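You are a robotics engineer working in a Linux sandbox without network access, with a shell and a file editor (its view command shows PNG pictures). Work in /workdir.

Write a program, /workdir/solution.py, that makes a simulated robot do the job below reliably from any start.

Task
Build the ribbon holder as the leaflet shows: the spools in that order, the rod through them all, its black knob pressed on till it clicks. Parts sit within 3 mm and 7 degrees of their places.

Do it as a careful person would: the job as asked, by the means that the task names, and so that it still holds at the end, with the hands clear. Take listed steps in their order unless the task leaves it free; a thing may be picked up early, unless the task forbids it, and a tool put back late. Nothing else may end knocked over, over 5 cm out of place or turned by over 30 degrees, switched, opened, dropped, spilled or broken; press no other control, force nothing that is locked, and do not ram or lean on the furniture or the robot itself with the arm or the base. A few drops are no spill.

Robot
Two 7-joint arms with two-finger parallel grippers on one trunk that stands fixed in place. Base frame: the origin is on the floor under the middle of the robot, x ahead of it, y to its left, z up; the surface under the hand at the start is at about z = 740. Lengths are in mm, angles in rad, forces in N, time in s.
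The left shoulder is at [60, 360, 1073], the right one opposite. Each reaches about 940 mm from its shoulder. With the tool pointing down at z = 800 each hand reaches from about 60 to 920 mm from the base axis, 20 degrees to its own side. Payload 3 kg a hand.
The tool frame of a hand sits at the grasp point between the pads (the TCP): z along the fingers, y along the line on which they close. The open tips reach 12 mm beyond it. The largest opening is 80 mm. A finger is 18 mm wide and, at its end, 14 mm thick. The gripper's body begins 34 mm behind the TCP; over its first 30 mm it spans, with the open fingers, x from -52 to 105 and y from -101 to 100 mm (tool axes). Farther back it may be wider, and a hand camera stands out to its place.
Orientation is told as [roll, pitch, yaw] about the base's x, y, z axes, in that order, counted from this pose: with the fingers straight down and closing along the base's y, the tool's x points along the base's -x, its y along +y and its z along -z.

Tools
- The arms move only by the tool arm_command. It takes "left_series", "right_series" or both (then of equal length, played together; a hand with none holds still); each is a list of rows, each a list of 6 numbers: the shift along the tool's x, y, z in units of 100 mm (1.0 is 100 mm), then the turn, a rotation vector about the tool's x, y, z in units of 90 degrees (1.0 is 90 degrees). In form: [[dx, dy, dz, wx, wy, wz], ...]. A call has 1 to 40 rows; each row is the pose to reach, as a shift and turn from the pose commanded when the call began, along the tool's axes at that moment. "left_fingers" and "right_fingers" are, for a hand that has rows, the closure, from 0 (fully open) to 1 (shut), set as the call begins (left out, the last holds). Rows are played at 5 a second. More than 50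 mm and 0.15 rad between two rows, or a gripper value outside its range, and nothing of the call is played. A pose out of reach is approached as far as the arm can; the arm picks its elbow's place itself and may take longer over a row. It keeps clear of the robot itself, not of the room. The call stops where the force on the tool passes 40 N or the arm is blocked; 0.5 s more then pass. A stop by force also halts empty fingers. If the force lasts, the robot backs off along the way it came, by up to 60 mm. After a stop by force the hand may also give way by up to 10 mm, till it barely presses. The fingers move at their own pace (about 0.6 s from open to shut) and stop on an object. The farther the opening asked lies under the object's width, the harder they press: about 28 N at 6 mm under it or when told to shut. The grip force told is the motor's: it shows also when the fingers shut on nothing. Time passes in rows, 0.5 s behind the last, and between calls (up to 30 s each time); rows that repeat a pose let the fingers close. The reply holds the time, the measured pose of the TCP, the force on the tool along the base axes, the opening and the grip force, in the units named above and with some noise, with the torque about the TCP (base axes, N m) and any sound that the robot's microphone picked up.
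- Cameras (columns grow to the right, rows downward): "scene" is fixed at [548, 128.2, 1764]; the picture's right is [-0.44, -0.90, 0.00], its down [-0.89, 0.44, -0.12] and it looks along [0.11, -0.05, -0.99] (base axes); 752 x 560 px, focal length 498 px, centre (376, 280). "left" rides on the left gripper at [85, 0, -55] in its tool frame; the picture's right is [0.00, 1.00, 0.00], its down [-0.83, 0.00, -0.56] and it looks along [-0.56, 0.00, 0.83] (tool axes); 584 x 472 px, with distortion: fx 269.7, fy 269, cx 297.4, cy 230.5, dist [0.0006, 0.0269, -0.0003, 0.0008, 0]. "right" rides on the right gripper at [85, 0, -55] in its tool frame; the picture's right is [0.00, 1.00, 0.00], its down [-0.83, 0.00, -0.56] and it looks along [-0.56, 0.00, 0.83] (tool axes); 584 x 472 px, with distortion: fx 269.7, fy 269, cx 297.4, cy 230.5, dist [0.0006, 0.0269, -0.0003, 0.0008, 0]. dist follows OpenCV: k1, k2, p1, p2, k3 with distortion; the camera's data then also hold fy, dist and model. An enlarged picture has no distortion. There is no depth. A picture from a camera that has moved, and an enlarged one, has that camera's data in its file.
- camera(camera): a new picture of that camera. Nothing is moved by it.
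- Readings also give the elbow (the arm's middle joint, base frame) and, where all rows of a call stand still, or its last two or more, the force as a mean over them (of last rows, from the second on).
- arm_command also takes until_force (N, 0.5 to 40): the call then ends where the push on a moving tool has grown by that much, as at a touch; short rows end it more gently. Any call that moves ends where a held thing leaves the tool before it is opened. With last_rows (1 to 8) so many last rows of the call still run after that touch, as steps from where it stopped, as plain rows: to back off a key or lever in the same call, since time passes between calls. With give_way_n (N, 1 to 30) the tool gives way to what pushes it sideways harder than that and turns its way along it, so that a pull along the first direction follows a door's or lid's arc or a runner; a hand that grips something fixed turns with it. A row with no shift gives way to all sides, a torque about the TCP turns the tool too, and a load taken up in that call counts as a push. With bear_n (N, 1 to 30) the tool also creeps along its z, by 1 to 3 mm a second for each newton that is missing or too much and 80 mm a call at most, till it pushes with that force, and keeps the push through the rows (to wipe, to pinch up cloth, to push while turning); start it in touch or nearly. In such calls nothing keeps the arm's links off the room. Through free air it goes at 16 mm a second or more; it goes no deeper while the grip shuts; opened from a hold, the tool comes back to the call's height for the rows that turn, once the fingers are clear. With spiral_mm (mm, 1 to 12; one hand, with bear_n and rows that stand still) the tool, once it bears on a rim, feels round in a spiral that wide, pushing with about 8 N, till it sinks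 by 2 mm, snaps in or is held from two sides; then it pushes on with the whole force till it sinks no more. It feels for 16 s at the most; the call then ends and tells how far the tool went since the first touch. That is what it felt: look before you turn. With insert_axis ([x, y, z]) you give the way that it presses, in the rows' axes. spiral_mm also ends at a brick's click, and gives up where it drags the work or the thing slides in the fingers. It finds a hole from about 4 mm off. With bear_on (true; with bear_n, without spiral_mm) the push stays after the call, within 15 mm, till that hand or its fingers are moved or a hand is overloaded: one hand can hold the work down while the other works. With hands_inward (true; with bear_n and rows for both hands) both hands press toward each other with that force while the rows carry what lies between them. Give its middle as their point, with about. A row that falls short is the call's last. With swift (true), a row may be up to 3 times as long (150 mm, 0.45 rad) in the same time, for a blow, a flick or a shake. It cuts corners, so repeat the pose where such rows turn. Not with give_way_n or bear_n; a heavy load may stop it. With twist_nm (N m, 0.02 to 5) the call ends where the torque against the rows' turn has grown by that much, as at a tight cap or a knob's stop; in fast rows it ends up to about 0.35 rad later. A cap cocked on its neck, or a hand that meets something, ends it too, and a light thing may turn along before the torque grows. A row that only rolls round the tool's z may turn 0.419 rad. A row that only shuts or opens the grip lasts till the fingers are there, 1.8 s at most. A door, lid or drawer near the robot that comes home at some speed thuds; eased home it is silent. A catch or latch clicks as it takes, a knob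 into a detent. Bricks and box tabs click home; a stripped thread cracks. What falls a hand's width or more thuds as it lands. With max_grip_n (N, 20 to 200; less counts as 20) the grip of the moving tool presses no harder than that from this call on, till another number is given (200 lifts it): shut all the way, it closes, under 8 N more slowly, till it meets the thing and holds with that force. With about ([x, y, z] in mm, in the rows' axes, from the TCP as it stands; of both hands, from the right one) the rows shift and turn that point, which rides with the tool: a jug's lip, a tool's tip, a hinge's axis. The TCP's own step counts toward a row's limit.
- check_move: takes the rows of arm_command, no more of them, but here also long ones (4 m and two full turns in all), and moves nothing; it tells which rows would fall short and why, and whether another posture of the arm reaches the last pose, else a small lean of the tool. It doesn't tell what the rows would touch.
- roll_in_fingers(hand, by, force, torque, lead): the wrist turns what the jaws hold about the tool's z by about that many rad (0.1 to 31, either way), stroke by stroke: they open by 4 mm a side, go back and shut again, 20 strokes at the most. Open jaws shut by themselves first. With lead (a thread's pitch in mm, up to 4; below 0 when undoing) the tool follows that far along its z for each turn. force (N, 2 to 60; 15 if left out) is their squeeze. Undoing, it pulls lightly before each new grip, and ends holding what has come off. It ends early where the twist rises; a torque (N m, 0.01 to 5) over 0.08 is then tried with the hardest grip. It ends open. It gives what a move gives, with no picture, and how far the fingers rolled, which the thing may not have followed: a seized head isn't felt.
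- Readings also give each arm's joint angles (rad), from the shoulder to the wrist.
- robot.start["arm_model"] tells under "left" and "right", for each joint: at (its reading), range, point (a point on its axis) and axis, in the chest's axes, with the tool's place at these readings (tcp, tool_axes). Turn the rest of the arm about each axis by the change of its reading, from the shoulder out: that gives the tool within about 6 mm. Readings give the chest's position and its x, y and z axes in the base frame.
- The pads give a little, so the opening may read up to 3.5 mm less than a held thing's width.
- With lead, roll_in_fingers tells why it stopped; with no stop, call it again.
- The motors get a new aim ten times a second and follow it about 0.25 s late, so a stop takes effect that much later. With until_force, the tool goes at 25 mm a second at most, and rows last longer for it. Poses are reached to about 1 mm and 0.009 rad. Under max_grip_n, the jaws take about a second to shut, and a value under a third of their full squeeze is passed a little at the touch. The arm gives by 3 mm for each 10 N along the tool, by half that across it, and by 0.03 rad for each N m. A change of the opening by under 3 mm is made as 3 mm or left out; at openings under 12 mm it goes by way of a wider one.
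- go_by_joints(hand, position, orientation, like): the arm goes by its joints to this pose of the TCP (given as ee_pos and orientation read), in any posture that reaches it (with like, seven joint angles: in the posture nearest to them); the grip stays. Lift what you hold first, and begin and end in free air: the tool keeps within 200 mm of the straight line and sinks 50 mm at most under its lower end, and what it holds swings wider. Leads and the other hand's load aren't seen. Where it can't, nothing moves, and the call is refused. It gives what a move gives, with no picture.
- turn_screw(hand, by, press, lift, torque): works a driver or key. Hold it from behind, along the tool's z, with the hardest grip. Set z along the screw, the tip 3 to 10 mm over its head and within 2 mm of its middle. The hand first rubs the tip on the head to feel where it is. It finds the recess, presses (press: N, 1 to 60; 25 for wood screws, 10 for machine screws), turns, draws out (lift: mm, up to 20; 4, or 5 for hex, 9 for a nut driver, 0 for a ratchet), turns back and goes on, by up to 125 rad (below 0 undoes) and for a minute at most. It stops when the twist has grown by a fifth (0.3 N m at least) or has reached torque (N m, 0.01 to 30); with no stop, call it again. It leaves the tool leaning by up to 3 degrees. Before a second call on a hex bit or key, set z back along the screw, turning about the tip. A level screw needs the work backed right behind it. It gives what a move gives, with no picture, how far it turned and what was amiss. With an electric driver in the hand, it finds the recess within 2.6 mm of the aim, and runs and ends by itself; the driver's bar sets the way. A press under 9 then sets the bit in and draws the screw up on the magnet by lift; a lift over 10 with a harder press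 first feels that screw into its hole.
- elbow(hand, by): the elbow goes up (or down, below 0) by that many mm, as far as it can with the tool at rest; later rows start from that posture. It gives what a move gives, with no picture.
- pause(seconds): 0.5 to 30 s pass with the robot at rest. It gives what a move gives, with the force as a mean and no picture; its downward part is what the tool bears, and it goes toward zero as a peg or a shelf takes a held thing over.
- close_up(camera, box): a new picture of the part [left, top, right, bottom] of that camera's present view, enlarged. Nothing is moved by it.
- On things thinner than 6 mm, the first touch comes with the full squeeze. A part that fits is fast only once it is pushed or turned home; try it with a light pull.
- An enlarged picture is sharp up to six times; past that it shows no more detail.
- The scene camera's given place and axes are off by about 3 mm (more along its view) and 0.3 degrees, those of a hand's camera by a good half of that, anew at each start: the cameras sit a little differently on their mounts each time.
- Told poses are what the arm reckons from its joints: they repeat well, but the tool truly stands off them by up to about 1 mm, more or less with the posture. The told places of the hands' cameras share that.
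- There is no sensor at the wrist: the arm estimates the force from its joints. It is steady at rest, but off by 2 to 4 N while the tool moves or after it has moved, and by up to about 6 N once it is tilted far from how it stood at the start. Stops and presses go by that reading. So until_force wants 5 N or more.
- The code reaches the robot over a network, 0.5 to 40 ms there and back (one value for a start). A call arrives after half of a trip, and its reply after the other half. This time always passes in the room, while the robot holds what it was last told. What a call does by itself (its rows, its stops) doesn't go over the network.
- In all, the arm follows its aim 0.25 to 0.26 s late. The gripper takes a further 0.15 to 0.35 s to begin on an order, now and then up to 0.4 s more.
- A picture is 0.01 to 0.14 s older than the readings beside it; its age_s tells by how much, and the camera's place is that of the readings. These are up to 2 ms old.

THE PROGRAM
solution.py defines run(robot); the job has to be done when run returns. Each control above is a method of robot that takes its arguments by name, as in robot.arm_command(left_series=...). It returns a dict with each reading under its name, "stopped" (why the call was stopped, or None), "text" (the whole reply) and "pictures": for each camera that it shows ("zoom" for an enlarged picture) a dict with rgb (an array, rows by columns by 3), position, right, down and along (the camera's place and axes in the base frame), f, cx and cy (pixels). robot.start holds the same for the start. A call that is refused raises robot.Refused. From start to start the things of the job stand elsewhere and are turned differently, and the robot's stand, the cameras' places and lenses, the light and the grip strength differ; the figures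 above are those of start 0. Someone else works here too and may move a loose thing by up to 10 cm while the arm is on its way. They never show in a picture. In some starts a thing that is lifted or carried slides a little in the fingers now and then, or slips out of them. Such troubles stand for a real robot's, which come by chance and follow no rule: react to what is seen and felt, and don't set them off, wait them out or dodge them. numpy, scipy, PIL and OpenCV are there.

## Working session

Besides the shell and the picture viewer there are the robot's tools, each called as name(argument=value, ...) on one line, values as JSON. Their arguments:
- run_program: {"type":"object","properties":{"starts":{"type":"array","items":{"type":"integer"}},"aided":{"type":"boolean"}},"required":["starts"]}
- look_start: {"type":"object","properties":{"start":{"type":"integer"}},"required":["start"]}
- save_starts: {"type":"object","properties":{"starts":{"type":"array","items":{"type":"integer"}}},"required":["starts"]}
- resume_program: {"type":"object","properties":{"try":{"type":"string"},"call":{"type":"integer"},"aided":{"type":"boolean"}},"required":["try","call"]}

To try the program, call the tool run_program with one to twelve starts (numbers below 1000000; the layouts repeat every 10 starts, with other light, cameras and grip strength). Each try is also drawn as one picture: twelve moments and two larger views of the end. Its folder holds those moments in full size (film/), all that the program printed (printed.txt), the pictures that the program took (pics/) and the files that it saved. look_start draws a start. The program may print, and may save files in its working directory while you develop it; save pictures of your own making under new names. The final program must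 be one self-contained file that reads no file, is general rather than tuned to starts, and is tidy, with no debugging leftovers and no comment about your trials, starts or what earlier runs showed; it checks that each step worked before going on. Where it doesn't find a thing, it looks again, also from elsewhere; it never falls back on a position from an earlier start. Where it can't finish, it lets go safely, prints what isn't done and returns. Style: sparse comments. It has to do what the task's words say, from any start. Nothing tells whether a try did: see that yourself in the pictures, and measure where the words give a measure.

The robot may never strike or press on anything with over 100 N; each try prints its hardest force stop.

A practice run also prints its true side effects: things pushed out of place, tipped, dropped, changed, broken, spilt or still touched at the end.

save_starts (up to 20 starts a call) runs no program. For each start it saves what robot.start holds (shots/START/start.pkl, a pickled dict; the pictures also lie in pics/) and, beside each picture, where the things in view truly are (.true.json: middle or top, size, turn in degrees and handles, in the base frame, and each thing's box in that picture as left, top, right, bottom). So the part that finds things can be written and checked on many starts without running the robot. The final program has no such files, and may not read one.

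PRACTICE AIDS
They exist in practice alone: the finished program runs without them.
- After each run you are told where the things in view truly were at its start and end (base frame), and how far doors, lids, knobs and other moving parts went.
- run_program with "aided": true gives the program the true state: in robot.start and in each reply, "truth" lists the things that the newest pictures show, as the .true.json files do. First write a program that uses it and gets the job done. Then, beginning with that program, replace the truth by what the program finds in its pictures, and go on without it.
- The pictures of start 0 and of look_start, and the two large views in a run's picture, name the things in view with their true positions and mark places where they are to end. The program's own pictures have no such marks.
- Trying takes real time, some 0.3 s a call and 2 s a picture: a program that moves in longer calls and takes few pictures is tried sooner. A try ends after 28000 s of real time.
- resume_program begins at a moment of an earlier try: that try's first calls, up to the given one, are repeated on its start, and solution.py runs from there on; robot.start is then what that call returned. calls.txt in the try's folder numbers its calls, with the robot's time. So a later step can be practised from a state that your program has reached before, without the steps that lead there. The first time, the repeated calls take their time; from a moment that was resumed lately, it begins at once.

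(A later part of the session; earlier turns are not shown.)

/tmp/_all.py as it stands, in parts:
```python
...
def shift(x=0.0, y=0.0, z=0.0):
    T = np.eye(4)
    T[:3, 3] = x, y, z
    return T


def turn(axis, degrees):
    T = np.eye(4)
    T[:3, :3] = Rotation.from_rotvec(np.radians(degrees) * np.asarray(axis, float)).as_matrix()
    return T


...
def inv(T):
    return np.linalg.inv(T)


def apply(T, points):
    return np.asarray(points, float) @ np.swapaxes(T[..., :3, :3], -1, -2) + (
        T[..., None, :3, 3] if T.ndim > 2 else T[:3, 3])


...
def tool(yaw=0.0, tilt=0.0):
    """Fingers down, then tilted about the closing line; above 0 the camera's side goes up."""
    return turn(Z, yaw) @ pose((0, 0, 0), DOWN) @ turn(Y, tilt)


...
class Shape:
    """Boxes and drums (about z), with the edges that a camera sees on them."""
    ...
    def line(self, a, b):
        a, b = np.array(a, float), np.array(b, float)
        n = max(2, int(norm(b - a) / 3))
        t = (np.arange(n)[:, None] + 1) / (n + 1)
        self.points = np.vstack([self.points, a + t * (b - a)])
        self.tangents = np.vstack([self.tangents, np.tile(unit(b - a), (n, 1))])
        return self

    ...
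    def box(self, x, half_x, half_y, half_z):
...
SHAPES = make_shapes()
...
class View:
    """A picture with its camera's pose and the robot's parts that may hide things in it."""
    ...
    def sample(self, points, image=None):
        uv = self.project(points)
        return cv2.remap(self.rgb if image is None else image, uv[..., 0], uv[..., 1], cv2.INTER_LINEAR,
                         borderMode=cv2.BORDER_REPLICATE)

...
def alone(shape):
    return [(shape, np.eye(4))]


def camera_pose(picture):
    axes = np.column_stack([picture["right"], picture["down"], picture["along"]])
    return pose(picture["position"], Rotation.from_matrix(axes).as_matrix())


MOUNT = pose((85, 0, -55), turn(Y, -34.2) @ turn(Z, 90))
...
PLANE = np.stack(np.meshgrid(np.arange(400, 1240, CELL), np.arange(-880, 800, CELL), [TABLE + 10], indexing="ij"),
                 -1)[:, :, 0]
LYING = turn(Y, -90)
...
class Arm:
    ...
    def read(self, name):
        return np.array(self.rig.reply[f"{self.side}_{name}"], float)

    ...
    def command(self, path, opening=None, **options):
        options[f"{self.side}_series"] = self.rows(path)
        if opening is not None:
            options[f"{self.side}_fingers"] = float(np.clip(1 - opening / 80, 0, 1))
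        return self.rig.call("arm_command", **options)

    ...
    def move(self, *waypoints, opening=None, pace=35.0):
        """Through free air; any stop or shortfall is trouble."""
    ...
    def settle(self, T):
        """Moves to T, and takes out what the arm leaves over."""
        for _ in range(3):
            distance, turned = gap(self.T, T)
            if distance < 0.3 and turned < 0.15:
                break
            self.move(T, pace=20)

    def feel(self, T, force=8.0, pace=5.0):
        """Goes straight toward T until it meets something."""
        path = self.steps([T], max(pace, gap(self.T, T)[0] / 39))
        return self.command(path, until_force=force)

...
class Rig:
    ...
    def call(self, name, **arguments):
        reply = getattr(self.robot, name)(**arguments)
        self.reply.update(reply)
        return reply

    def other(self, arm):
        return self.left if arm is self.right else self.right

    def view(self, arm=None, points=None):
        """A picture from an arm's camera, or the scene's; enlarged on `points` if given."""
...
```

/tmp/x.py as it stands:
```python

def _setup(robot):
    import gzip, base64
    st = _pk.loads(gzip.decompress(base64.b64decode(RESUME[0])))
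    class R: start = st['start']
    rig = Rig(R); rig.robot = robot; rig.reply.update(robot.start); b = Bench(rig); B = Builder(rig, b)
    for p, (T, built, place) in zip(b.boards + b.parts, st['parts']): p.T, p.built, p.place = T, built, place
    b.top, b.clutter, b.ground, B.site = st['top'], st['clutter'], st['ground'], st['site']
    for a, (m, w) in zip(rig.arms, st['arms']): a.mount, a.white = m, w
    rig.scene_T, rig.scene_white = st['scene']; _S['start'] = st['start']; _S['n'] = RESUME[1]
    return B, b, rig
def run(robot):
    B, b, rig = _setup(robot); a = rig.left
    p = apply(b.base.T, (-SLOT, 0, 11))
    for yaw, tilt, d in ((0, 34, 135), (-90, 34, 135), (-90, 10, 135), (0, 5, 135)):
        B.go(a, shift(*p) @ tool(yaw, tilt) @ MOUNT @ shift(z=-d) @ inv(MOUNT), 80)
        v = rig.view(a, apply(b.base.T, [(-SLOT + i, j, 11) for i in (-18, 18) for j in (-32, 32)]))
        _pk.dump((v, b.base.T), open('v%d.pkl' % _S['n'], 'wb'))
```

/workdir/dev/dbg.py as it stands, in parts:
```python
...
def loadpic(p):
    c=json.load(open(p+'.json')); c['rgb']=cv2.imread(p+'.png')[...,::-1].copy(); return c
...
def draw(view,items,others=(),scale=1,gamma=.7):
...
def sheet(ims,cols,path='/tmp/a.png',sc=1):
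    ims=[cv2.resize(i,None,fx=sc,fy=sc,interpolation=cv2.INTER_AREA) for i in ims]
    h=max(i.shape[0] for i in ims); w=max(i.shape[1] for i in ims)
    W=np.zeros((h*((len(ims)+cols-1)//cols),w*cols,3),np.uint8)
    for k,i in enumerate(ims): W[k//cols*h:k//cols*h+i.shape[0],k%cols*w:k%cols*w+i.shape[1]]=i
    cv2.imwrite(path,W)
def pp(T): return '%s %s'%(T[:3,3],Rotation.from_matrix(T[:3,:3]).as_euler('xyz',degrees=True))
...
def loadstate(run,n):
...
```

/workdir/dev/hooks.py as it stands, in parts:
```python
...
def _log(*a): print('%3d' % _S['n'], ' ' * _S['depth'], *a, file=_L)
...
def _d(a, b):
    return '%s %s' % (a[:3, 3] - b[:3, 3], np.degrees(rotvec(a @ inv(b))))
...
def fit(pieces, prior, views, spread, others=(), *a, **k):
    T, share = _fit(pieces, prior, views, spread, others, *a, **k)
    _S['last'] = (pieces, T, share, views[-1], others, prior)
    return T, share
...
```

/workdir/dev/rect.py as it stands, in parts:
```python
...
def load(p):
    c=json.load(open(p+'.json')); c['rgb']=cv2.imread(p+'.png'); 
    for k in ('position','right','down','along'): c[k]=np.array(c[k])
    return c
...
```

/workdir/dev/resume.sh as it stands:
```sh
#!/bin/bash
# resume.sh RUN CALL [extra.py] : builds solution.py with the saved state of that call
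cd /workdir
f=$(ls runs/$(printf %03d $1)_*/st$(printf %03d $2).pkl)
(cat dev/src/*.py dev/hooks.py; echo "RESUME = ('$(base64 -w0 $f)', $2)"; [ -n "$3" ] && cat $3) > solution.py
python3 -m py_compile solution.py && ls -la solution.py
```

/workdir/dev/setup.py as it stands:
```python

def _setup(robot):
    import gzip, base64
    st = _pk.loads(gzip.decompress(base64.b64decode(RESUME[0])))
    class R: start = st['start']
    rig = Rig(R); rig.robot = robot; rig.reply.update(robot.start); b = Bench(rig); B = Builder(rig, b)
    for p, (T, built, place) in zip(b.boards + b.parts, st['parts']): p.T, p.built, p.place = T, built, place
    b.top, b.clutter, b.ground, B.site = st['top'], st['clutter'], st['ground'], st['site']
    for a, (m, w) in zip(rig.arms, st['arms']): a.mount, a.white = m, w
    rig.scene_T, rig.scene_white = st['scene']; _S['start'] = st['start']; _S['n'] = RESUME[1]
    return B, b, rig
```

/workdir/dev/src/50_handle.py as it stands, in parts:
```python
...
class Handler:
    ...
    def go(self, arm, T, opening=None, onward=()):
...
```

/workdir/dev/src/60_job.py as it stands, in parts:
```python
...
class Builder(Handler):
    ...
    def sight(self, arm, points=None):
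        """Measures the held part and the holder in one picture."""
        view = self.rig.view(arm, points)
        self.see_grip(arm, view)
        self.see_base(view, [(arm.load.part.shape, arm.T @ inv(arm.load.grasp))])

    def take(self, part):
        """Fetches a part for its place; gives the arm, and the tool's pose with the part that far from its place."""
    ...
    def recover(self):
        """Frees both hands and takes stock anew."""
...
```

resume_program(try="016_start0", call=134)

```text
start 0: the program crashed; ended at 157 s after 3 calls; force stops 0; side effects: none; picture: runs/018_start0/film.png
truly, at the start (base frame, mm): ribbon holder base middle [733.0, 63.0, 751.0], turned 51.0 degrees; satin ribbon spool middle [795.0, 248.0, 771.0], turned 38.0 degrees; satin ribbon spool middle [705.0, 331.0, 771.0], turned 38.0 degrees; satin ribbon spool middle [795.0, 358.0, 771.0], turned 38.0 degrees; satin ribbon spool middle [705.0, 275.0, 771.0], turned 38.0 degrees; satin ribbon spool middle [795.0, 303.0, 771.0], turned 38.0 degrees; end panel middle [600.0, 256.0, 746.0], turned 88.0 degrees; end panel middle [727.0, -127.0, 754.0], turned 3.0 degrees; spool rod middle [751.0, -270.0, 764.0], turned -90.0 degrees; top rail middle [723.0, -200.0, 754.0], turned 0.0 degrees; rod knob middle [897.0, 101.0, 750.0], turned -15.0 degrees; holder parts board middle [750.0, -195.0, 752.0], turned -90.0 degrees; reel board middle [750.0, 303.0, 747.0], turned -90.0 degrees; yellow t-shirt middle [772.0, -473.0, 762.0], its own corners (two of the hem, then the upper outer ends) [[721.0, -480.0, 745.0], [740.0, -471.0, 742.0], [810.0, -530.0, 741.0], [688.0, -395.0, 741.0]], the middle of its top edge [820.0, -429.0, 742.0], 22%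 lying open
truly, at the end (base frame, mm): ribbon holder base middle [631.0, 49.0, 751.0], turned -90.0 degrees; satin ribbon spool middle [795.0, 248.0, 771.0], turned 38.0 degrees; satin ribbon spool middle [705.0, 331.0, 771.0], turned 38.0 degrees; satin ribbon spool middle [795.0, 358.0, 771.0], turned 38.0 degrees; satin ribbon spool middle [705.0, 275.0, 771.0], turned 38.0 degrees; satin ribbon spool middle [795.0, 303.0, 771.0], turned 38.0 degrees; end panel middle [608.0, -415.0, 746.0], turned 90.0 degrees; end panel middle [727.0, -127.0, 754.0], turned 3.0 degrees; spool rod middle [751.0, -270.0, 764.0], turned -90.0 degrees; top rail middle [723.0, -200.0, 754.0], turned 0.0 degrees; rod knob middle [897.0, 101.0, 750.0], turned -15.0 degrees; reel board middle [750.0, 303.0, 747.0], turned -90.0 degrees; holder parts board middle [750.0, -195.0, 752.0], turned -90.0 degrees
Traceback (most recent call last):
  File "solution.py", line 1789, in run
    _pk.dump((v, b.base.T), open('v%d.pkl' % _S['n'], 'wb'))
    ~~~~~~~~^^^^^^^^^^^^^^^^^^^^^^^^^^^^^^^^^^^^^^^^^^^^^^^^
_pickle.PicklingError: Can't pickle <class '<run_path>.View'>: import of module '<run_path>' failed
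```

```bash
cd /workdir; sed -i 's/_pk.dump((v, b.base.T)/_pk.dump((dict(rgb=v.rgb.astype(np.uint8), f=v.f, cx=v.cx, cy=v.cy), v.T, v.white, b.base.T)/' /tmp/x.py; dev/resume.sh 16 134 /tmp/x.py
```

```text
-rw-r--r-- 1 agent agent 2573098 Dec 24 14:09 solution.py
```

resume_program(try="016_start0", call=134)

```text
start 0: the program ran to its end; ended at 167 s after 12 calls; force stops 0; side effects: none; picture: runs/019_start0/film.png
truly, at the start (base frame, mm): ribbon holder base middle [733.0, 63.0, 751.0], turned 51.0 degrees; satin ribbon spool middle [795.0, 248.0, 771.0], turned 38.0 degrees; satin ribbon spool middle [705.0, 331.0, 771.0], turned 38.0 degrees; satin ribbon spool middle [795.0, 358.0, 771.0], turned 38.0 degrees; satin ribbon spool middle [705.0, 275.0, 771.0], turned 38.0 degrees; satin ribbon spool middle [795.0, 303.0, 771.0], turned 38.0 degrees; end panel middle [600.0, 256.0, 746.0], turned 88.0 degrees; end panel middle [727.0, -127.0, 754.0], turned 3.0 degrees; spool rod middle [751.0, -270.0, 764.0], turned -90.0 degrees; top rail middle [723.0, -200.0, 754.0], turned 0.0 degrees; rod knob middle [897.0, 101.0, 750.0], turned -15.0 degrees; holder parts board middle [750.0, -195.0, 752.0], turned -90.0 degrees; reel board middle [750.0, 303.0, 747.0], turned -90.0 degrees; yellow t-shirt middle [772.0, -473.0, 762.0], its own corners (two of the hem, then the upper outer ends) [[721.0, -480.0, 745.0], [740.0, -471.0, 742.0], [810.0, -530.0, 741.0], [688.0, -395.0, 741.0]], the middle of its top edge [820.0, -429.0, 742.0], 22% lying open
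truly, at the end (base frame, mm): ribbon holder base middle [631.0, 49.0, 751.0], turned -90.0 degrees; satin ribbon spool middle [795.0, 248.0, 771.0], turned 38.0 degrees; satin ribbon spool middle [705.0, 331.0, 771.0], turned 38.0 degrees; satin ribbon spool middle [795.0, 358.0, 771.0], turned 38.0 degrees; satin ribbon spool middle [705.0, 275.0, 771.0], turned 38.0 degrees; satin ribbon spool middle [795.0, 303.0, 771.0], turned 38.0 degrees; end panel middle [608.0, -415.0, 746.0], turned 90.0 degrees; end panel middle [727.0, -127.0, 754.0], turned 3.0 degrees; spool rod middle [751.0, -270.0, 764.0], turned -90.0 degrees; top rail middle [723.0, -200.0, 754.0], turned 0.0 degrees; rod knob middle [897.0, 101.0, 750.0], turned -15.0 degrees; reel board middle [750.0, 303.0, 747.0], turned -90.0 degrees; holder parts board middle [750.0, -195.0, 752.0], turned -90.0 degrees
```

```bash
cd /workdir; cat > /tmp/t.py <<'E'
exec(open('dev/dbg.py').read())
ims=[]
for f in sorted(glob.glob('runs/019_start0/v*.pkl')):
    pic,T,w,B=pickle.load(open(f,'rb')); v=View(pic,T,w)
    U,s=fit(alone(SHAPES['base']),B,[v],np.array([5,5,1.5,.1,.1,3]),(),5.5); print(pp(U),s)
    im=draw(v,[(SHAPES['base'],U)],gamma=.55); ims.append(im)
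sheet(ims,2)
E
python3 /tmp/t.py
```

```text
[630.71  49.79 750.39] [ -0.02  -0.03 -90.2 ] 0.9543434269686683
[631.33  50.27 750.14] [ -0.02  -0.04 -89.87] 0.9706457925636011
[631.18  50.24 750.26] [ -0.02  -0.03 -90.  ] 0.9365263761626198
[630.79  49.72 750.22] [ -0.03  -0.03 -90.34] 0.9702292061950313
```

View /tmp/a.png

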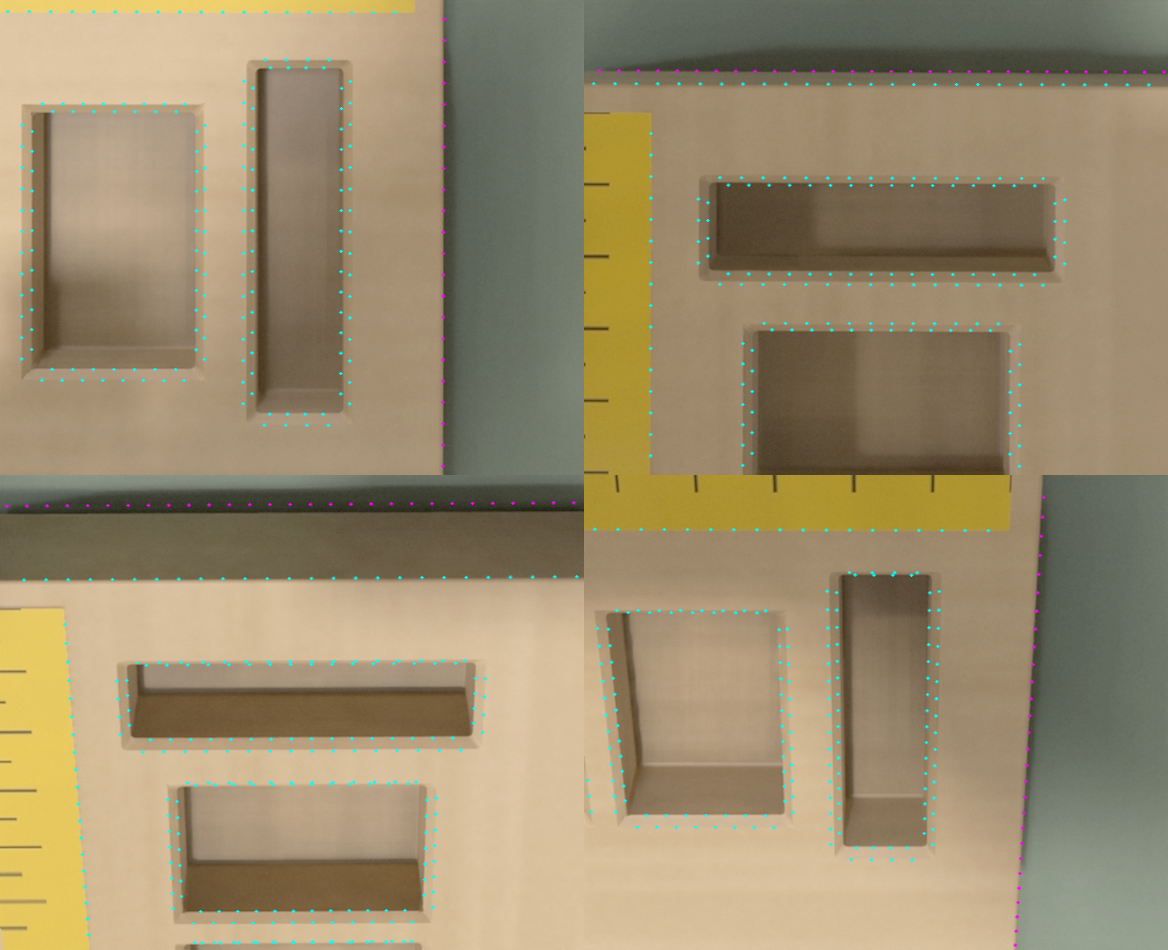

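```bash
cd /workdir; cp dev/setup.py /tmp/x.py; cat >> /tmp/x.py <<'E'
def run(robot):
    B, b, rig = _setup(robot); a = rig.right; T0 = a.T
    foot = np.array([631.9, 133.5, 764.4])
    def at(dz, yaw=0, x=0, y=0): return shift(*foot + (x, y, dz)) @ turn(Z, yaw) @ shift(*-foot) @ T0
    def show(tag): _log(tag, _d(a.T, T0), 'F', a.read('wrist_force'), 'M', a.read('wrist_torque')*100)
    a.command([at(-2), at(-3), at(-4)]); show('0')
    a.command([at(-5)]*2); show('-5')
    for yaw in (0, 0.7, 1.4, 2.1, 0, -0.7, -1.4, -2.1, 0):
        a.command([at(-7, yaw)]*2); show('yaw %.1f' % yaw)
    for x, y in ((1, 0), (2, 0), (-1, 0), (-2, 0), (0, 0), (0, 1), (0, -1), (0, -2), (0, 0)):
        a.command([at(-7, 0, x, y)]*2); show('xy %d %d' % (x, y))
    for z in (-9, -11, -13):
        a.command([at(z)]*2); show('z %d' % z)
    rig.call('camera', camera='right')
E
dev/resume.sh 16 134 /tmp/x.py
```

```text
-rw-r--r-- 1 agent agent 2573394 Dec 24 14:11 solution.py
```

resume_program(try="016_start0", call=151)

```text
start 0: the program ran to its end; ended at 198 s after 24 calls; force stops 0; side effects: ribbon end0 is still touched; picture: runs/020_start0/film.png
truly, at the start (base frame, mm): ribbon holder base middle [733.0, 63.0, 751.0], turned 51.0 degrees; satin ribbon spool middle [795.0, 248.0, 771.0], turned 38.0 degrees; satin ribbon spool middle [705.0, 331.0, 771.0], turned 38.0 degrees; satin ribbon spool middle [795.0, 358.0, 771.0], turned 38.0 degrees; satin ribbon spool middle [705.0, 275.0, 771.0], turned 38.0 degrees; satin ribbon spool middle [795.0, 303.0, 771.0], turned 38.0 degrees; end panel middle [600.0, 256.0, 746.0], turned 88.0 degrees; end panel middle [727.0, -127.0, 754.0], turned 3.0 degrees; spool rod middle [751.0, -270.0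, 764.0], turned -90.0 degrees; top rail middle [723.0, -200.0, 754.0], turned 0.0 degrees; rod knob middle [897.0, 101.0, 750.0], turned -15.0 degrees; holder parts board middle [750.0, -195.0, 752.0], turned -90.0 degrees; reel board middle [750.0, 303.0, 747.0], turned -90.0 degrees; yellow t-shirt middle [772.0, -473.0, 762.0], its own corners (two of the hem, then the upper outer ends) [[721.0, -480.0, 745.0], [740.0, -471.0, 742.0], [810.0, -530.0, 741.0], [688.0, -395.0, 741.0]], the middle of its top edge [820.0, -429.0, 742.0], 22% lying open
truly, at the end (base frame, mm): ribbon holder base middle [631.0, 49.0, 751.0], turned -90.0 degrees; satin ribbon spool middle [795.0, 248.0, 771.0], turned 38.0 degrees; satin ribbon spool middle [705.0, 331.0, 771.0], turned 38.0 degrees; satin ribbon spool middle [795.0, 358.0, 771.0], turned 38.0 degrees; satin ribbon spool middle [705.0, 275.0, 771.0], turned 38.0 degrees; satin ribbon spool middle [795.0, 303.0, 771.0], turned 38.0 degrees; end panel middle [631.0, 134.0, 807.0], turned 90.0 degrees; end panel middle [727.0, -127.0, 754.0], turned 3.0 degrees; spool rod middle [751.0, -270.0, 764.0], turned -90.0 degrees; top rail middle [723.0, -200.0, 754.0], turned 0.0 degrees; rod knob middle [897.0, 101.0, 750.0], turned -15.0 degrees; reel board middle [750.0, 303.0, 747.0], turned -90.0 degrees; holder parts board middle [750.0, -195.0, 752.0], turned -90.0 degrees; leaflet middle [1078.0, 31.0, 873.0], turned -93.0 degrees
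```

```bash
cd /workdir; cut -c1-150 runs/020_start0/log.txt
```

```text
135  0 [ 0.   0.  -0.1] [0.1 0.  0. ] F [-1.1  2.3 13.8] M [-18.  11.   1.]
136  -5 [ 0.4  1.7 -0.9] [ 0.4 -0.3  0. ] F [-2.3  3.3 22.2] M [2. 2. 8.]
137  yaw 0.0 [ 0.8  0.5 -3.3] [ 0.1 -0.4  0.3] F [-2.1  3.8 27.3] M [-4. 13. 20.]
138  yaw 0.7 [ 0.7  0.  -5.5] [-0.1 -0.   0.6] F [-1.6  4.1 30.8] M [ 7. 14. 21.]
139  yaw 1.4 [ 0.7 -0.4 -5.6] [ 0.2 -0.   1.3] F [-0.8  3.8 32.5] M [ 5. 12. 11.]
140  yaw 2.1 [  0.4  -0.9 -10. ] [-0.1 -0.1  2.2] F [ 0.5  3.  27.1] M [11.  4. -5.]
141  yaw 0.0 [  0.   -0.6 -10. ] [-0.1 -0.1  0.4] F [ 0.5  0.1 21.8] M [14.  4. 14.]
142  yaw -0.7 [-0.2 -0.3 -9.7] [-0.3 -0.1 -0.7] F [ 1.6  2.6 17. ] M [ 10. -13.   2.]
143  yaw -1.4 [-0.5 -0.4 -9.7] [-0.1 -0.  -1.3] F [ 1.5  0.9 10.4] M [ 16. -28.   3.]
144  yaw -2.1 [-0.6  0.4 -9.5] [-0.4  0.2 -2.5] F [1.5 2.3 8.6] M [ -7. -19.  16.]
145  yaw 0.0 [-1.7 -0.4 -9.2] [ 0.3  0.3 -0.1] F [1.5 0.5 3.8] M [ -1. -20.  -6.]
146  xy 1 0 [ 0.   0.3 -8.5] [-0.2  0.6 -0.1] F [-0.6  1.1 -0.5] M [ -4. -12.  -8.]
147  xy 2 0 [ 2.2  0.2 -7.7] [0.1 0.  0. ] F [-2.   0.8  0.2] M [ -8. -13. -19.]
148  xy -1 0 [-0.6 -0.6 -6.8] [0.1 0.  0. ] F [0.2 0.5 0.4] M [ 0.  1. -2.]
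149  xy -2 0 [-2.1  0.1 -6.9] [0.1 0.  0. ] F [-0.8  1.3  0.4] M [ -3. -14. -11.]
150  xy 0 0 [-0.1  0.4 -6.8] [ 0.1 -0.  -0. ] F [-1.3  0.6  0.4] M [ -8. -15. -14.]
151  xy 0 1 [-0.3  0.3 -6.5] [-0.5 -0.3  0.3] F [0.  0.8 1.1] M [-11.  -5. -10.]
152  xy 0 -1 [-0.2 -0.8 -6.8] [ 0.3  0.3 -0.2] F [-0.2  1.3  1. ] M [-18.  -2. -11.]
153  xy 0 -2 [ 0.2 -2.1 -7.9] [-0.4 -0.  -0.2] F [-1.4  2.4  1.9] M [-30.  -5. -15.]
154  xy 0 0 [ 0.5  0.4 -6.5] [ 0.1 -0.2  0.3] F [-1.3  0.5  2. ] M [-14. -17.  -9.]
155  z -9 [-0.5  0.  -8.9] [0.2 0.1 0. ] F [-1.1  0.7  1.6] M [-8. -4.  1.]
156  z -11 [ 0.1  0.2 -9.9] [0.3 0.1 0.1] F [-2.9  1.3  4.6] M [-14. -10.   9.]
157  z -13 [-0.3  0.8 -9.9] [-0.2 -0.1  0.2] F [-3.1  1.8  8.4] M [-8.  5. 20.]
```

```bash
cd /workdir; sed -n '146,156p' runs/020_start0/calls.txt | cut -c1-100; head -3 runs/020_start0/calls.txt; for f in runs/016_start0/pics/1[6-9]*_right.json; do python3 -c "
import json,sys; c=json.load(open('$f')); print('$f'[-14:], c['position'], c.get('time_s'), c.get('age_s'))"; done | head -12
```

```text
146 173.0 s arm_command
147 174.3 s arm_command
148 174.4 s camera
149 175.4 s arm_command
150 176.1 s arm_command
151 175.9 s arm_command
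152 177.1 s arm_command
153 178.0 s arm_command
154 178.9 s arm_command
155 179.9 s arm_command
156 180.8 s arm_command
1 1.5 s arm_command
2 3.5 s arm_command
3 3.5 s camera
165_right.json [607.3, -412.5, 926.3] None 0.021
173_right.json [631.3, 22.3, 837.5] None 0.023
176_right.json [633.5, 22.7, 827.0] None 0.039
182_right.json [633.1, 23.5, 825.2] None 0.035
189_right.json [632.7, 22.9, 825.0] None 0.039
195_right.json [632.2, 21.9, 825.1] None 0.046
```

```bash
cd /workdir
cp dev/setup.py /tmp/x.py; cat >> /tmp/x.py <<'E'
def _save(v, *more):
    _pk.dump((dict(rgb=v.rgb.astype(np.uint8), f=v.f, fy=v.fy, cx=v.cx, cy=v.cy, dist=v.dist), v.T, v.white, *more), open('v%d.pkl' % _S['n'], 'wb'))
def run(robot):
    B, b, rig = _setup(robot); part = b.panels[0]; b.base.built = True
    for _ in range(3):
        try:
            arm, aim = B.take(part); break
        except Trouble: B.recover()
    B.go(arm, aim(z=40), onward=[[aim()]]); B.sight(arm)
    arm.move(aim(z=40)); arm.feel(aim(z=20), 10); B.sight(arm); arm.settle(aim(z=16)); B.sight(arm); arm.settle(aim(z=16))
    o = rig.other(arm); p = apply(b.base.T, (part.place[0, 3], 0, 11)); sx = np.sign(part.place[0, 3])
    def spy():
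        v = rig.view(o, apply(b.base.T, [(part.place[0, 3] + i, j, k) for i in (-14, 14) for j in (-32, 32) for k in (11, 25)]))
        _save(v, b.base.T, arm.T @ inv(arm.load.grasp))
    B.go(o, shift(*p) @ tool(90 * sx + 35 * -sx, -15) @ MOUNT @ shift(z=-230) @ inv(MOUNT), 80); spy()
    def show(tag): _log(tag, _d(arm.T, aim()), 'F', arm.read('wrist_force'), 'M', arm.read('wrist_torque')*100)
    show('ready')
    r = arm.feel(aim(z=-3), 8, 1.0); show('feel'); _log(r['stopped']); spy()
    r = arm.command([arm.T] * 5, bear_n=18, spiral_mm=2, insert_axis=(arm.T[:3, :3].T @ -Z).tolist()); show('spiral'); _log(r['stopped'], r['text'][-300:])
    spy(); B.sight(arm)
E
dev/resume.sh 16 134 /tmp/x.py
```

```text
-rw-r--r-- 1 agent agent 2573939 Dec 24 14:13 solution.py
```

resume_program(try="016_start0", call=134)

```text
start 0: the program crashed; ended at 166 s after 10 calls; force stops 0; side effects: ribbon end0 on the floor; picture: runs/021_start0/film.png
truly, at the start (base frame, mm): ribbon holder base middle [733.0, 63.0, 751.0], turned 51.0 degrees; satin ribbon spool middle [795.0, 248.0, 771.0], turned 38.0 degrees; satin ribbon spool middle [705.0, 331.0, 771.0], turned 38.0 degrees; satin ribbon spool middle [795.0, 358.0, 771.0], turned 38.0 degrees; satin ribbon spool middle [705.0, 275.0, 771.0], turned 38.0 degrees; satin ribbon spool middle [795.0, 303.0, 771.0], turned 38.0 degrees; end panel middle [600.0, 256.0, 746.0], turned 88.0 degrees; end panel middle [727.0, -127.0, 754.0], turned 3.0 degrees; spool rod middle [751.0, -270.0, 764.0], turned -90.0 degrees; top rail middle [723.0, -200.0, 754.0], turned 0.0 degrees; rod knob middle [897.0, 101.0, 750.0], turned -15.0 degrees; holder parts board middle [750.0, -195.0, 752.0], turned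 -90.0 degrees; reel board middle [750.0, 303.0, 747.0], turned -90.0 degrees; yellow t-shirt middle [772.0, -473.0, 762.0], its own corners (two of the hem, then the upper outer ends) [[721.0, -480.0, 745.0], [740.0, -471.0, 742.0], [810.0, -530.0, 741.0], [688.0, -395.0, 741.0]], the middle of its top edge [820.0, -429.0, 742.0], 22% lying open
truly, at the end (base frame, mm): ribbon holder base middle [631.0, 49.0, 751.0], turned -90.0 degrees; satin ribbon spool middle [795.0, 248.0, 771.0], turned 38.0 degrees; satin ribbon spool middle [705.0, 331.0, 771.0], turned 38.0 degrees; satin ribbon spool middle [795.0, 358.0, 771.0], turned 38.0 degrees; satin ribbon spool middle [705.0, 275.0, 771.0], turned 38.0 degrees; satin ribbon spool middle [795.0, 303.0, 771.0], turned 38.0 degrees; end panel middle [292.0, -275.0, 131.0], turned 157.0 degrees; end panel middle [727.0, -127.0, 754.0], turned 3.0 degrees; spool rod middle [751.0, -270.0, 764.0], turned -90.0 degrees; top rail middle [723.0, -200.0, 754.0], turned 0.0 degrees; rod knob middle [897.0, 101.0, 750.0], turned -15.0 degrees; holder parts board middle [750.0, -195.0, 752.0], turned -90.0 degrees; yellow t-shirt middle [772.0, -473.0, 762.0], its own corners (two of the hem, then the upper outer ends) [[721.0, -480.0, 745.0], [740.0, -471.0, 742.0], [810.0, -530.0, 741.0], [688.0, -395.0, 741.0]], the middle of its top edge [820.0, -429.0, 742.0], 22% lying open
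Traceback (most recent call last):
  File "solution.py", line 1791, in run
    B.go(arm, aim(z=40), onward=[[aim()]]); B.sight(arm)
    ~~~~^^^^^^^^^^^^^^^^^^^^^^^^^^^^^^^^^^
  File "solution.py", line 1233, in go
    arm.move(*way, opening=opening)
    ~~~~~~~~^^^^^^^^^^^^^^^^^^^^^^^
  File "solution.py", line 694, in move
    raise Trouble(f"the {self.side} arm stopped on its way: {reply['stopped']}")
<run_path>.Trouble: the right arm stopped on its way: stopped in row 6 (right hand): the held thing left the tool; the commanded pose is now the measured one
```

```bash
cd /workdir; cut -c1-450 runs/021_start0/log.txt; cat > /tmp/t.py <<'E'
exec(open('dev/dbg.py').read())
ims=[]
for f in sorted(glob.glob('runs/%s_*/v*.pkl'%sys.argv[1])):
    pic,T,w,B,P=pickle.load(open(f,'rb')); v=View(pic,T,w); S=SHAPES
    U,s=fit(alone(S['base']),B,[v],np.array([5,5,1.5,.1,.1,3]),[(S['panel'],P)],5.5)
    P=U@inv(B)@P
    Q,s2=fit(alone(S['panel']),P,[v],np.array([3,3,3,2,2,2]),[(S['base'],U)],4)
    print('believed',pp(inv(U)@P@inv(LYING)),'seen',pp(inv(U)@Q@inv(LYING)),s,s2)
    im=draw(v,[(S['base'],U),(S['panel'],P)],[(S['panel'],P),(S['base'],U)],gamma=.55); ims.append(im)
sheet(ims,3)
E
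cp /tmp/t.py dev/spy.py; python3 /tmp/t.py 021
```

```text
138  look panel 0.82 [ 607.5 -418.   745.7] moved [ 0.  -0.  -0.3] [-0.  0.  0.]
140  feel right short [-0.6 -0.6 -0.4] F [-0.7  1.7  0.2]
142  picked first panel right c3.2 [ 607.7 -392.7  756.3] y89.8 t44.0 -> [630.5 122.3 819.9] y90.0 t-46.0 w47.5
144  STOP stopped in row 6 (right hand): the held thing left the tool; the commanded pose is now the measured one
144  SOUND heard: thud, thudTraceback (most recent call last):
  File "/tmp/t.py", line 10, in <module>
    sheet(ims,3)
    ~~~~~^^^^^^^
  File "<string>", line 24, in sheet
ValueError: max() iterable argument is empty
```

View /tmp/a.png

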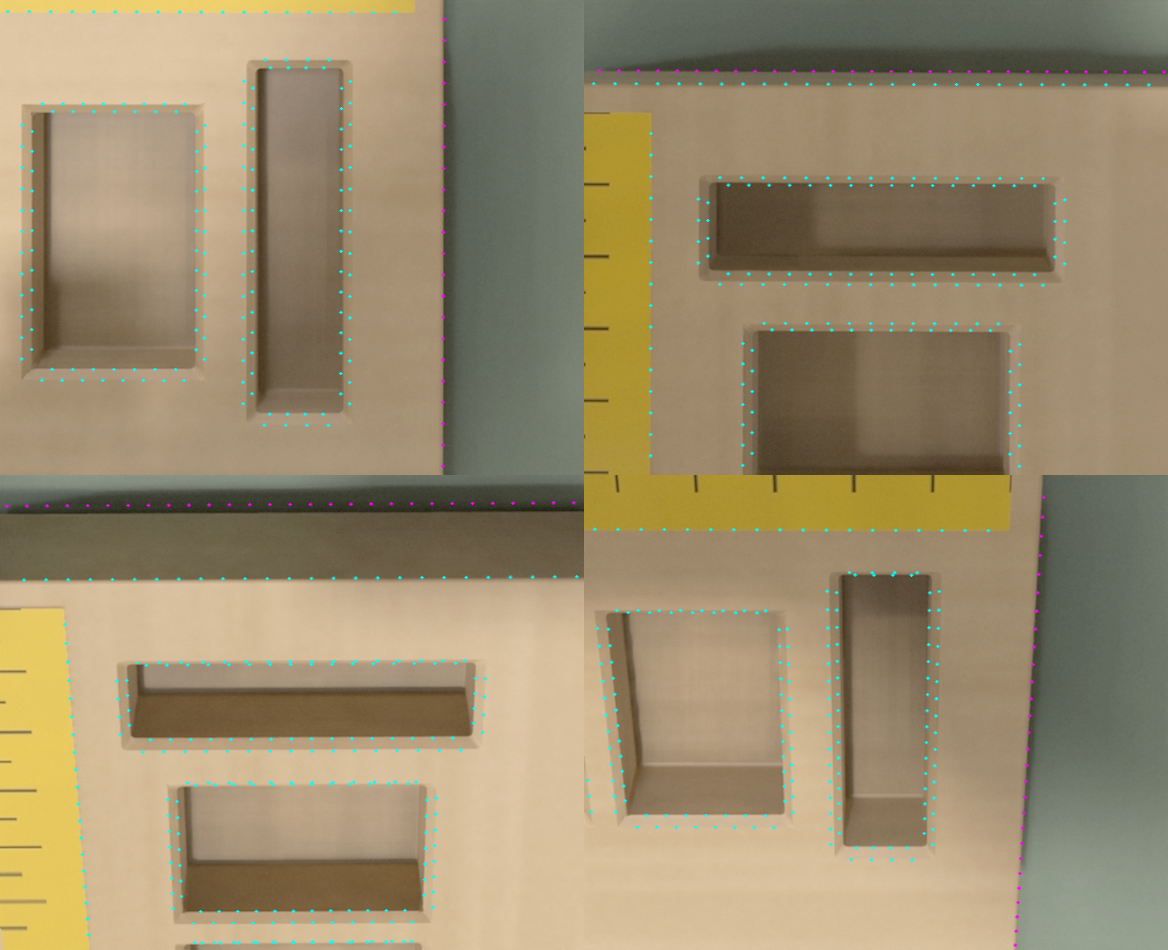

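```bash
cd /workdir; for d in runs/01[0-6]_* runs/021*; do echo $d $(grep -c picked $d/log.txt) $(grep -c "left the tool\|slipped" $d/log.txt); done; grep -h "grip 0" runs/01[1-6]_*/log.txt | awk '{ $1=""; print }' | sed 's/.*moved//' | awk '{s=$0; gsub(/[\[\]]/," ",s); split(s,a," "); if (a[1]^2+a[2]^2+a[3]^2>6) print $0}'; grep -B3 "left the tool" runs/01[0-6]_*/log.txt | cut -c1-170; python3 - <<'E'
exec(open('dev/dbg.py').read())
B,b,rig=loadstate(16,134); P=PLANE[b.top]; print(P.min(0),P.max(0))
for n in (10,1,2,3,14,15,6,17,8,9):
    try:
        o=pickle.load(open(f'/tmp/B{n}.pkl','rb')); b=o if hasattr(o,'top') else [x for x in o if hasattr(x,'top')][0]; P=PLANE[b.top]; print(n,P.min(0),P.max(0))
    except Exception as e: print(n,e)
E
```

```text
runs/010_start0
runs/011_start0 2 3
runs/012_start0 0 0
runs/013_start0 0 0
runs/014_start0 0 0
runs/015_start0
runs/016_start0 5 0
runs/021_start0 1 1
 [ 0.4 0.8 -6.3] [-1.3 0.7 -0.2]
 [-0.1 -0.5 -5.3] [0.2 0.1 0. ]
runs/011_start0/log.txt- 90   look panel 0.92 [762.1 128.  745.3] moved [ 0.  -0.  -0.7] [-0.8  0.3 -0. ]
runs/011_start0/log.txt- 95   look panel 0.89 [762.6 128.3 745.4] moved [-0.  -0.  -0.6] [-1.8  1.2  0. ]
runs/011_start0/log.txt- 97   feel left short [ 0.2 -0.4  0.6] F [ 0.5  0.5 -0.5]
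runs/011_start0/log.txt: 99   STOP stopped in row 2 (left hand): the held thing left the tool; the commanded pose is now the measured one
runs/011_start0/log.txt: 99   TROUBLE in pick the left arm stopped on its way: stopped in row 2 (left hand): the held thing left the tool; the commanded pose is now the m
--
runs/011_start0/log.txt-    ~~~~~~~~^^^^^^^^^^^^^^^^^^^^^^^^^^^^^^
runs/011_start0/log.txt-  File "solution.py", line 694, in move
runs/011_start0/log.txt-    raise Trouble(f"the {self.side} arm stopped on its way: {reply['stopped']}")
runs/011_start0/log.txt:<run_path>.Trouble: the left arm stopped on its way: stopped in row 2 (left hand): the held thing left the tool; the commanded pose is now the mea
[ 542. -684.  750.] [1230.  500.  750.]
10 [ 540. -688.  750.] [1228.  496.  750.]
1 [ 544. -880.  750.] [1236.  292.  750.]
2 [ 540. -680.  750.] [1228.  348.  750.]
3 [ 542. -544.  750.] [1220.  490.  750.]
14 [ 548. -732.  750.] [1238.  396.  750.]
15 [ 538. -612.  750.] [1224.  388.  750.]
6 [ 540. -842.  750.] [1234.  346.  750.]
17 [ 540. -786.  750.] [1232.  400.  750.]
8 [ 540. -688.  750.] [1234.  348.  750.]
9 [ 544. -880.  750.] [1238.  304.  750.]grep: runs/010_start0/log.txt: No such file or directory
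grep: runs/010_start0/log.txt: No such file or directory
grep: runs/015_start0/log.txt: No such file or directory
grep: runs/015_start0/log.txt: No such file or directory
```

```bash
cd /workdir; python3 - <<'E'
s=open('/tmp/x.py').read()
s=s.replace("""            arm, aim = B.take(part); break
        except Trouble: B.recover()
    B.go(arm, aim(z=40), onward=[[aim()]]); B.sight(arm)
""","""            arm, aim = B.take(part); B.go(arm, aim(z=40), onward=[[aim()]]); B.sight(arm); break
        except Trouble: B.recover()
""").replace("part = b.panels[0]","part = b.panels[1]")
s=s.replace("def run(robot):\n","def _go(robot):\n")+"""
def run(robot):
    try: _go(robot)
    except Exception: _log(_tb.format_exc()[-600:])
"""
open('/tmp/x.py','w').write(s)
E
dev/resume.sh 16 134 /tmp/x.py
```

```text
-rw-r--r-- 1 agent agent 2574025 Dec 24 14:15 solution.py
```

resume_program(try="016_start0", call=134)

```text
start 0: the program ran to its end; ended at 226 s after 50 calls; force stops 0; side effects: ribbon end1 is still touched; picture: runs/022_start0/film.png
truly, at the start (base frame, mm): ribbon holder base middle [733.0, 63.0, 751.0], turned 51.0 degrees; satin ribbon spool middle [795.0, 248.0, 771.0], turned 38.0 degrees; satin ribbon spool middle [705.0, 331.0, 771.0], turned 38.0 degrees; satin ribbon spool middle [795.0, 358.0, 771.0], turned 38.0 degrees; satin ribbon spool middle [705.0, 275.0, 771.0], turned 38.0 degrees; satin ribbon spool middle [795.0, 303.0, 771.0], turned 38.0 degrees; end panel middle [600.0, 256.0, 746.0], turned 88.0 degrees; end panel middle [727.0, -127.0, 754.0], turned 3.0 degrees; spool rod middle [751.0, -270.0, 764.0], turned -90.0 degrees; top rail middle [723.0, -200.0, 754.0], turned 0.0 degrees; rod knob middle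 [897.0, 101.0, 750.0], turned -15.0 degrees; holder parts board middle [750.0, -195.0, 752.0], turned -90.0 degrees; reel board middle [750.0, 303.0, 747.0], turned -90.0 degrees; yellow t-shirt middle [772.0, -473.0, 762.0], its own corners (two of the hem, then the upper outer ends) [[721.0, -480.0, 745.0], [740.0, -471.0, 742.0], [810.0, -530.0, 741.0], [688.0, -395.0, 741.0]], the middle of its top edge [820.0, -429.0, 742.0], 22% lying open
truly, at the end (base frame, mm): ribbon holder base middle [632.0, 48.0, 751.0], turned -90.0 degrees; satin ribbon spool middle [795.0, 248.0, 771.0], turned 38.0 degrees; satin ribbon spool middle [705.0, 331.0, 771.0], turned 38.0 degrees; satin ribbon spool middle [795.0, 358.0, 771.0], turned 38.0 degrees; satin ribbon spool middle [705.0, 275.0, 771.0], turned 38.0 degrees; satin ribbon spool middle [795.0, 303.0, 771.0], turned 38.0 degrees; end panel middle [608.0, -415.0, 746.0], turned 90.0 degrees; end panel middle [632.0, 134.0, 796.0], turned 86.0 degrees; spool rod middle [751.0, -270.0, 764.0], turned -90.0 degrees; top rail middle [723.0, -199.0, 754.0], turned 0.0 degrees; rod knob middle [897.0, 101.0, 750.0], turned -15.0 degrees; reel board middle [750.0, 303.0, 747.0], turned -90.0 degrees; holder parts board middle [750.0, -194.0, 752.0], turned -90.0 degrees; leaflet middle [1078.0, 31.0, 873.0], turned -93.0 degrees
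```

```bash
cd /workdir; cut -c1-450 runs/022_start0/log.txt; python3 dev/spy.py 022
```

```text
134  restage second panel  
138   look panel 0.95 [ 725.7 -127.9  753.6] moved [-0.  -0.   0.1] [ 0.  -0.1 -0. ]
142   look panel 0.84 [ 727.3 -127.5  752.5] moved [ 0.  -0.  -0.9] [-0.  0.  0.]
144   feel right short [-0.1  0.3 -0.7] F [-0.5  0.4  2.7]
146   picked second panel right c0.4 [ 742.3 -126.9  762.2] y2.5 t11.6 -> [ 634.  -607.   755.7] y-90.0 t11.4 w47.2
149   grip 0.93 [ 635.2 -592.2  774.4] moved [ 0.1  0.  -1.1] [-1.5 -0.1  0. ]
151   STOP stopped in row 4 (right hand): the force on the tool changed by as much as was asked; the commanded pose now l
151   feel right short [ 0.  -0.2  2.6] F [-0.2  0.9  1.2]
154   look panel 0.83 [ 633.7 -592.3  745.4] moved [-0.   0.1 -0.6] [-0.1  0.   0. ]
158  look panel 0.83 [ 633.7 -589.8  745.7] moved [ 0.   0.  -0.3] [ 0.  0. -0.]
160  feel right short [-0.4 -0.5 -0.5] F [-0.2  0.3  1. ]
162  picked second panel right c3.0 [ 633.8 -608.1  756.2] y-90.3 t43.9 -> [630.5 122.4 813. ] y89.8 t-46.1 w47.5
166  grip 0.74 [631.9 133.5 834. ] moved [0.1 2.2 0.1] [ 5.3  0.1 -0. ]
166  base 0.97 [631.9  50.  750.4] moved [ 1.2  0.6 -0.6] [ 0. -0.  0.]
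168  feel right short [0.2 0.8 0.3] F [-0.4  0.   0.9]
169  grip 0.85 [631.9 132.4 813.8] moved [ 0.  -1.8  0. ] [-3.7 -0.   0. ]
169  base 0.97 [631.7  50.3 750.4] moved [-0.1  0.3 -0.6] [-0.  -0.   0.1]
173  grip 0.76 [631.1 136.5 810.1] moved [-0.   1.9  0.1] [ 4.1  0.1 -0. ]
173  base 0.97 [632.   50.1 750.6] moved [ 0.2 -0.2 -0.4] [-0. -0.  0.]
179  ready [ 0.4  0.1 15.7] [-0.1 -0.   0.3] F [-1.3  0.7 -0.2] M [  1. -15. -18.]
180  STOP stopped in row 9 (right hand): the force on the tool changed by as much as was asked; the commanded pose now l
180  feel right short [ 0.7 -0.2 14.6] F [-1.1  0.2  3.7]
180  feel [ 0.7 -0.2 11.6] [-0.   0.1  0. ] F [-1.1  0.2  3.7] M [-13. -24.   0.]
180  stopped in row 9 (right hand): the force on the tool changed by as much as was asked; the commanded pose now lies on the row's line, as far along as the tool got
182  STOP stopped in row 5 (right hand): it sank and bears again, or is held from two sides; the commanded pose is now t
182  spiral [ 0.6  1.2 -0.6] [ 1.1 -0.1 -0.3] F [-0.7  1.2  1.5] M [-13. -15.  -4.]
182  stopped in row 5 (right hand): it sank and bears again, or is held from two sides; the commanded pose is now the measured one 3.84, -2.967]
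the right tool went since the first touch: [0.0, 1.2, -12.0]
chest position: [0.1, -0.0, 1073.0]
chest axes: [[1.0, 0.0, 0.0], [0.0, 1.0, 0.0], [0.0, 0.0, 1.0]]
stopped in row 5 (right hand): it sank and bears again, or is held from two sides; the commanded pose is now the measured one
184  grip 0.93 [632.1 134.1 793.6] moved [-0.1 -1.   0.5] [-1.7  0.2  0. ]
184  base 0.96 [632.3  48.8 750.5] moved [ 0.3 -1.3 -0.5] [-0.   0.   0.1]
believed [-83.54   0.38  58.66] [  -0.03    0.09 -179.65] seen [-81.48   0.58  59.08] [  1.62   2.25 179.82] 0.9644623138641923 0.6680142077380911
believed [-83.25   0.71  54.58] [   0.06    0.03 -179.98] seen [-81.08   0.82  54.89] [  1.8    2.35 179.57] 0.9576531666489676 0.8113529565338871
believed [-85.04   0.72  42.6 ] [ -0.08  -1.11 179.74] seen [-84.66   0.65  42.86] [  1.18   0.39 179.38] 0.8985458437445845 0.7489398508481305
```

View /tmp/a.png

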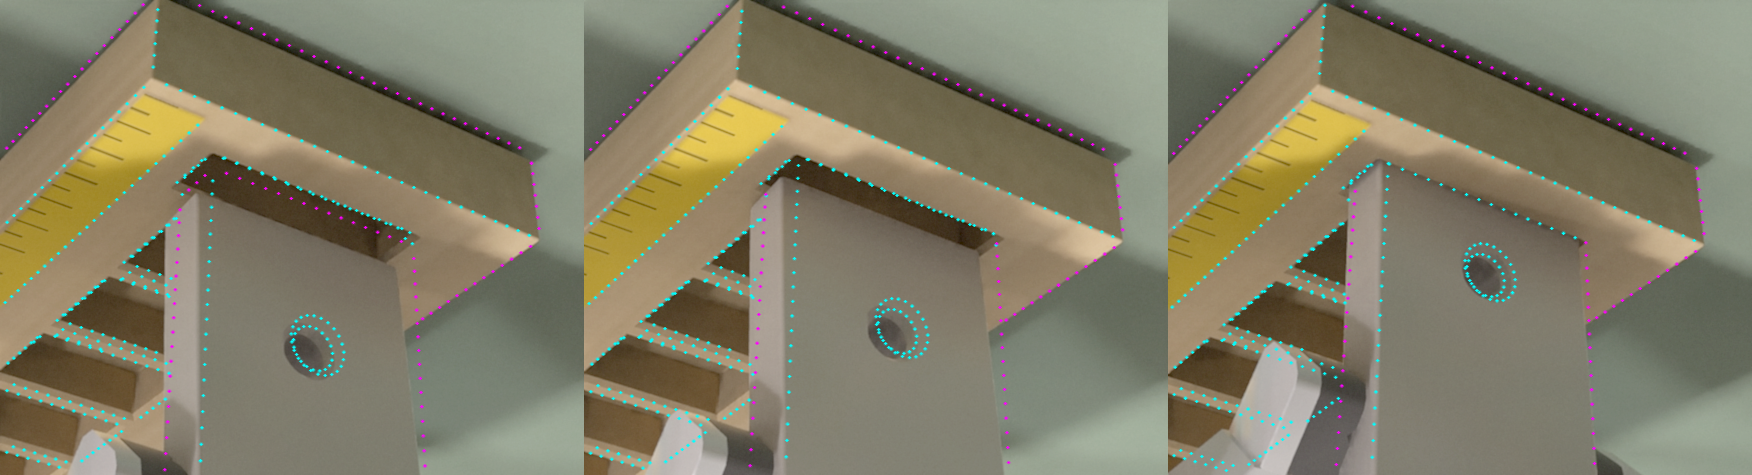

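```bash
cd /workdir; cat > /tmp/t.py <<'E'
exec(open('dev/dbg.py').read())
B,b,rig=loadstate(16,134)
plain=Shape("white").box(-6, 40, 24, 6).box(40, 6, 10, 6)
fs=sorted(glob.glob('runs/022_start0/pics/*_right.json'))
ims=[]
for f,T0 in ((fs[0],b.panels[1].T),(fs[1],b.panels[1].T),(fs[4],shift(633.7,-590,745.5)@turn(Z,-90))):
    c=loadpic(f[:-5]); T=camera_pose(c)@inv(MOUNT)@rig.right.mount
    v=View(c,T,rig.right.white)
    best=max((fit(alone(plain),T0@turn(Z,a),[v],np.array([8,8,3,.1,.1,10]),(),8) for a in (0,180)),key=lambda f:f[1]); U=best[0]; print(pp(U),best[1])
    g=np.stack(np.meshgrid(np.arange(-52,52,.125),np.arange(-28,28,.125),[6.]),-1)[:,:,0]
    im=(255*(v.sample(apply(U,g))[...,::-1]/255)**.8).astype(np.uint8).copy()
    for x in (-46,-18,-16,34,46): cv2.line(im,(int((x+52)*8),0),(int((x+52)*8),60 if abs(x)>20 else 160),(255,0,255),1)
    for y in (-24,-10,10,24): cv2.line(im,(770,int((y+28)*8)),(832,int((y+28)*8)),(255,0,255),1)
    for r in (6,4.4): cv2.circle(im,(int(34*8),224),int(r*8),(255,255,0),1)
    ims.append(im)
sheet(ims,2,sc=.9)
E
python3 /tmp/t.py
```

```text
[ 728.14 -128.08  751.7 ] [0.18 0.21 2.62] 0.8973880597014927
[ 727.98 -128.    751.68] [0.18 0.21 2.56] 0.9250094307366126
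[ 634.23 -592.22  744.44] [ -0.     0.   -89.83] 0.9194329141858045
```

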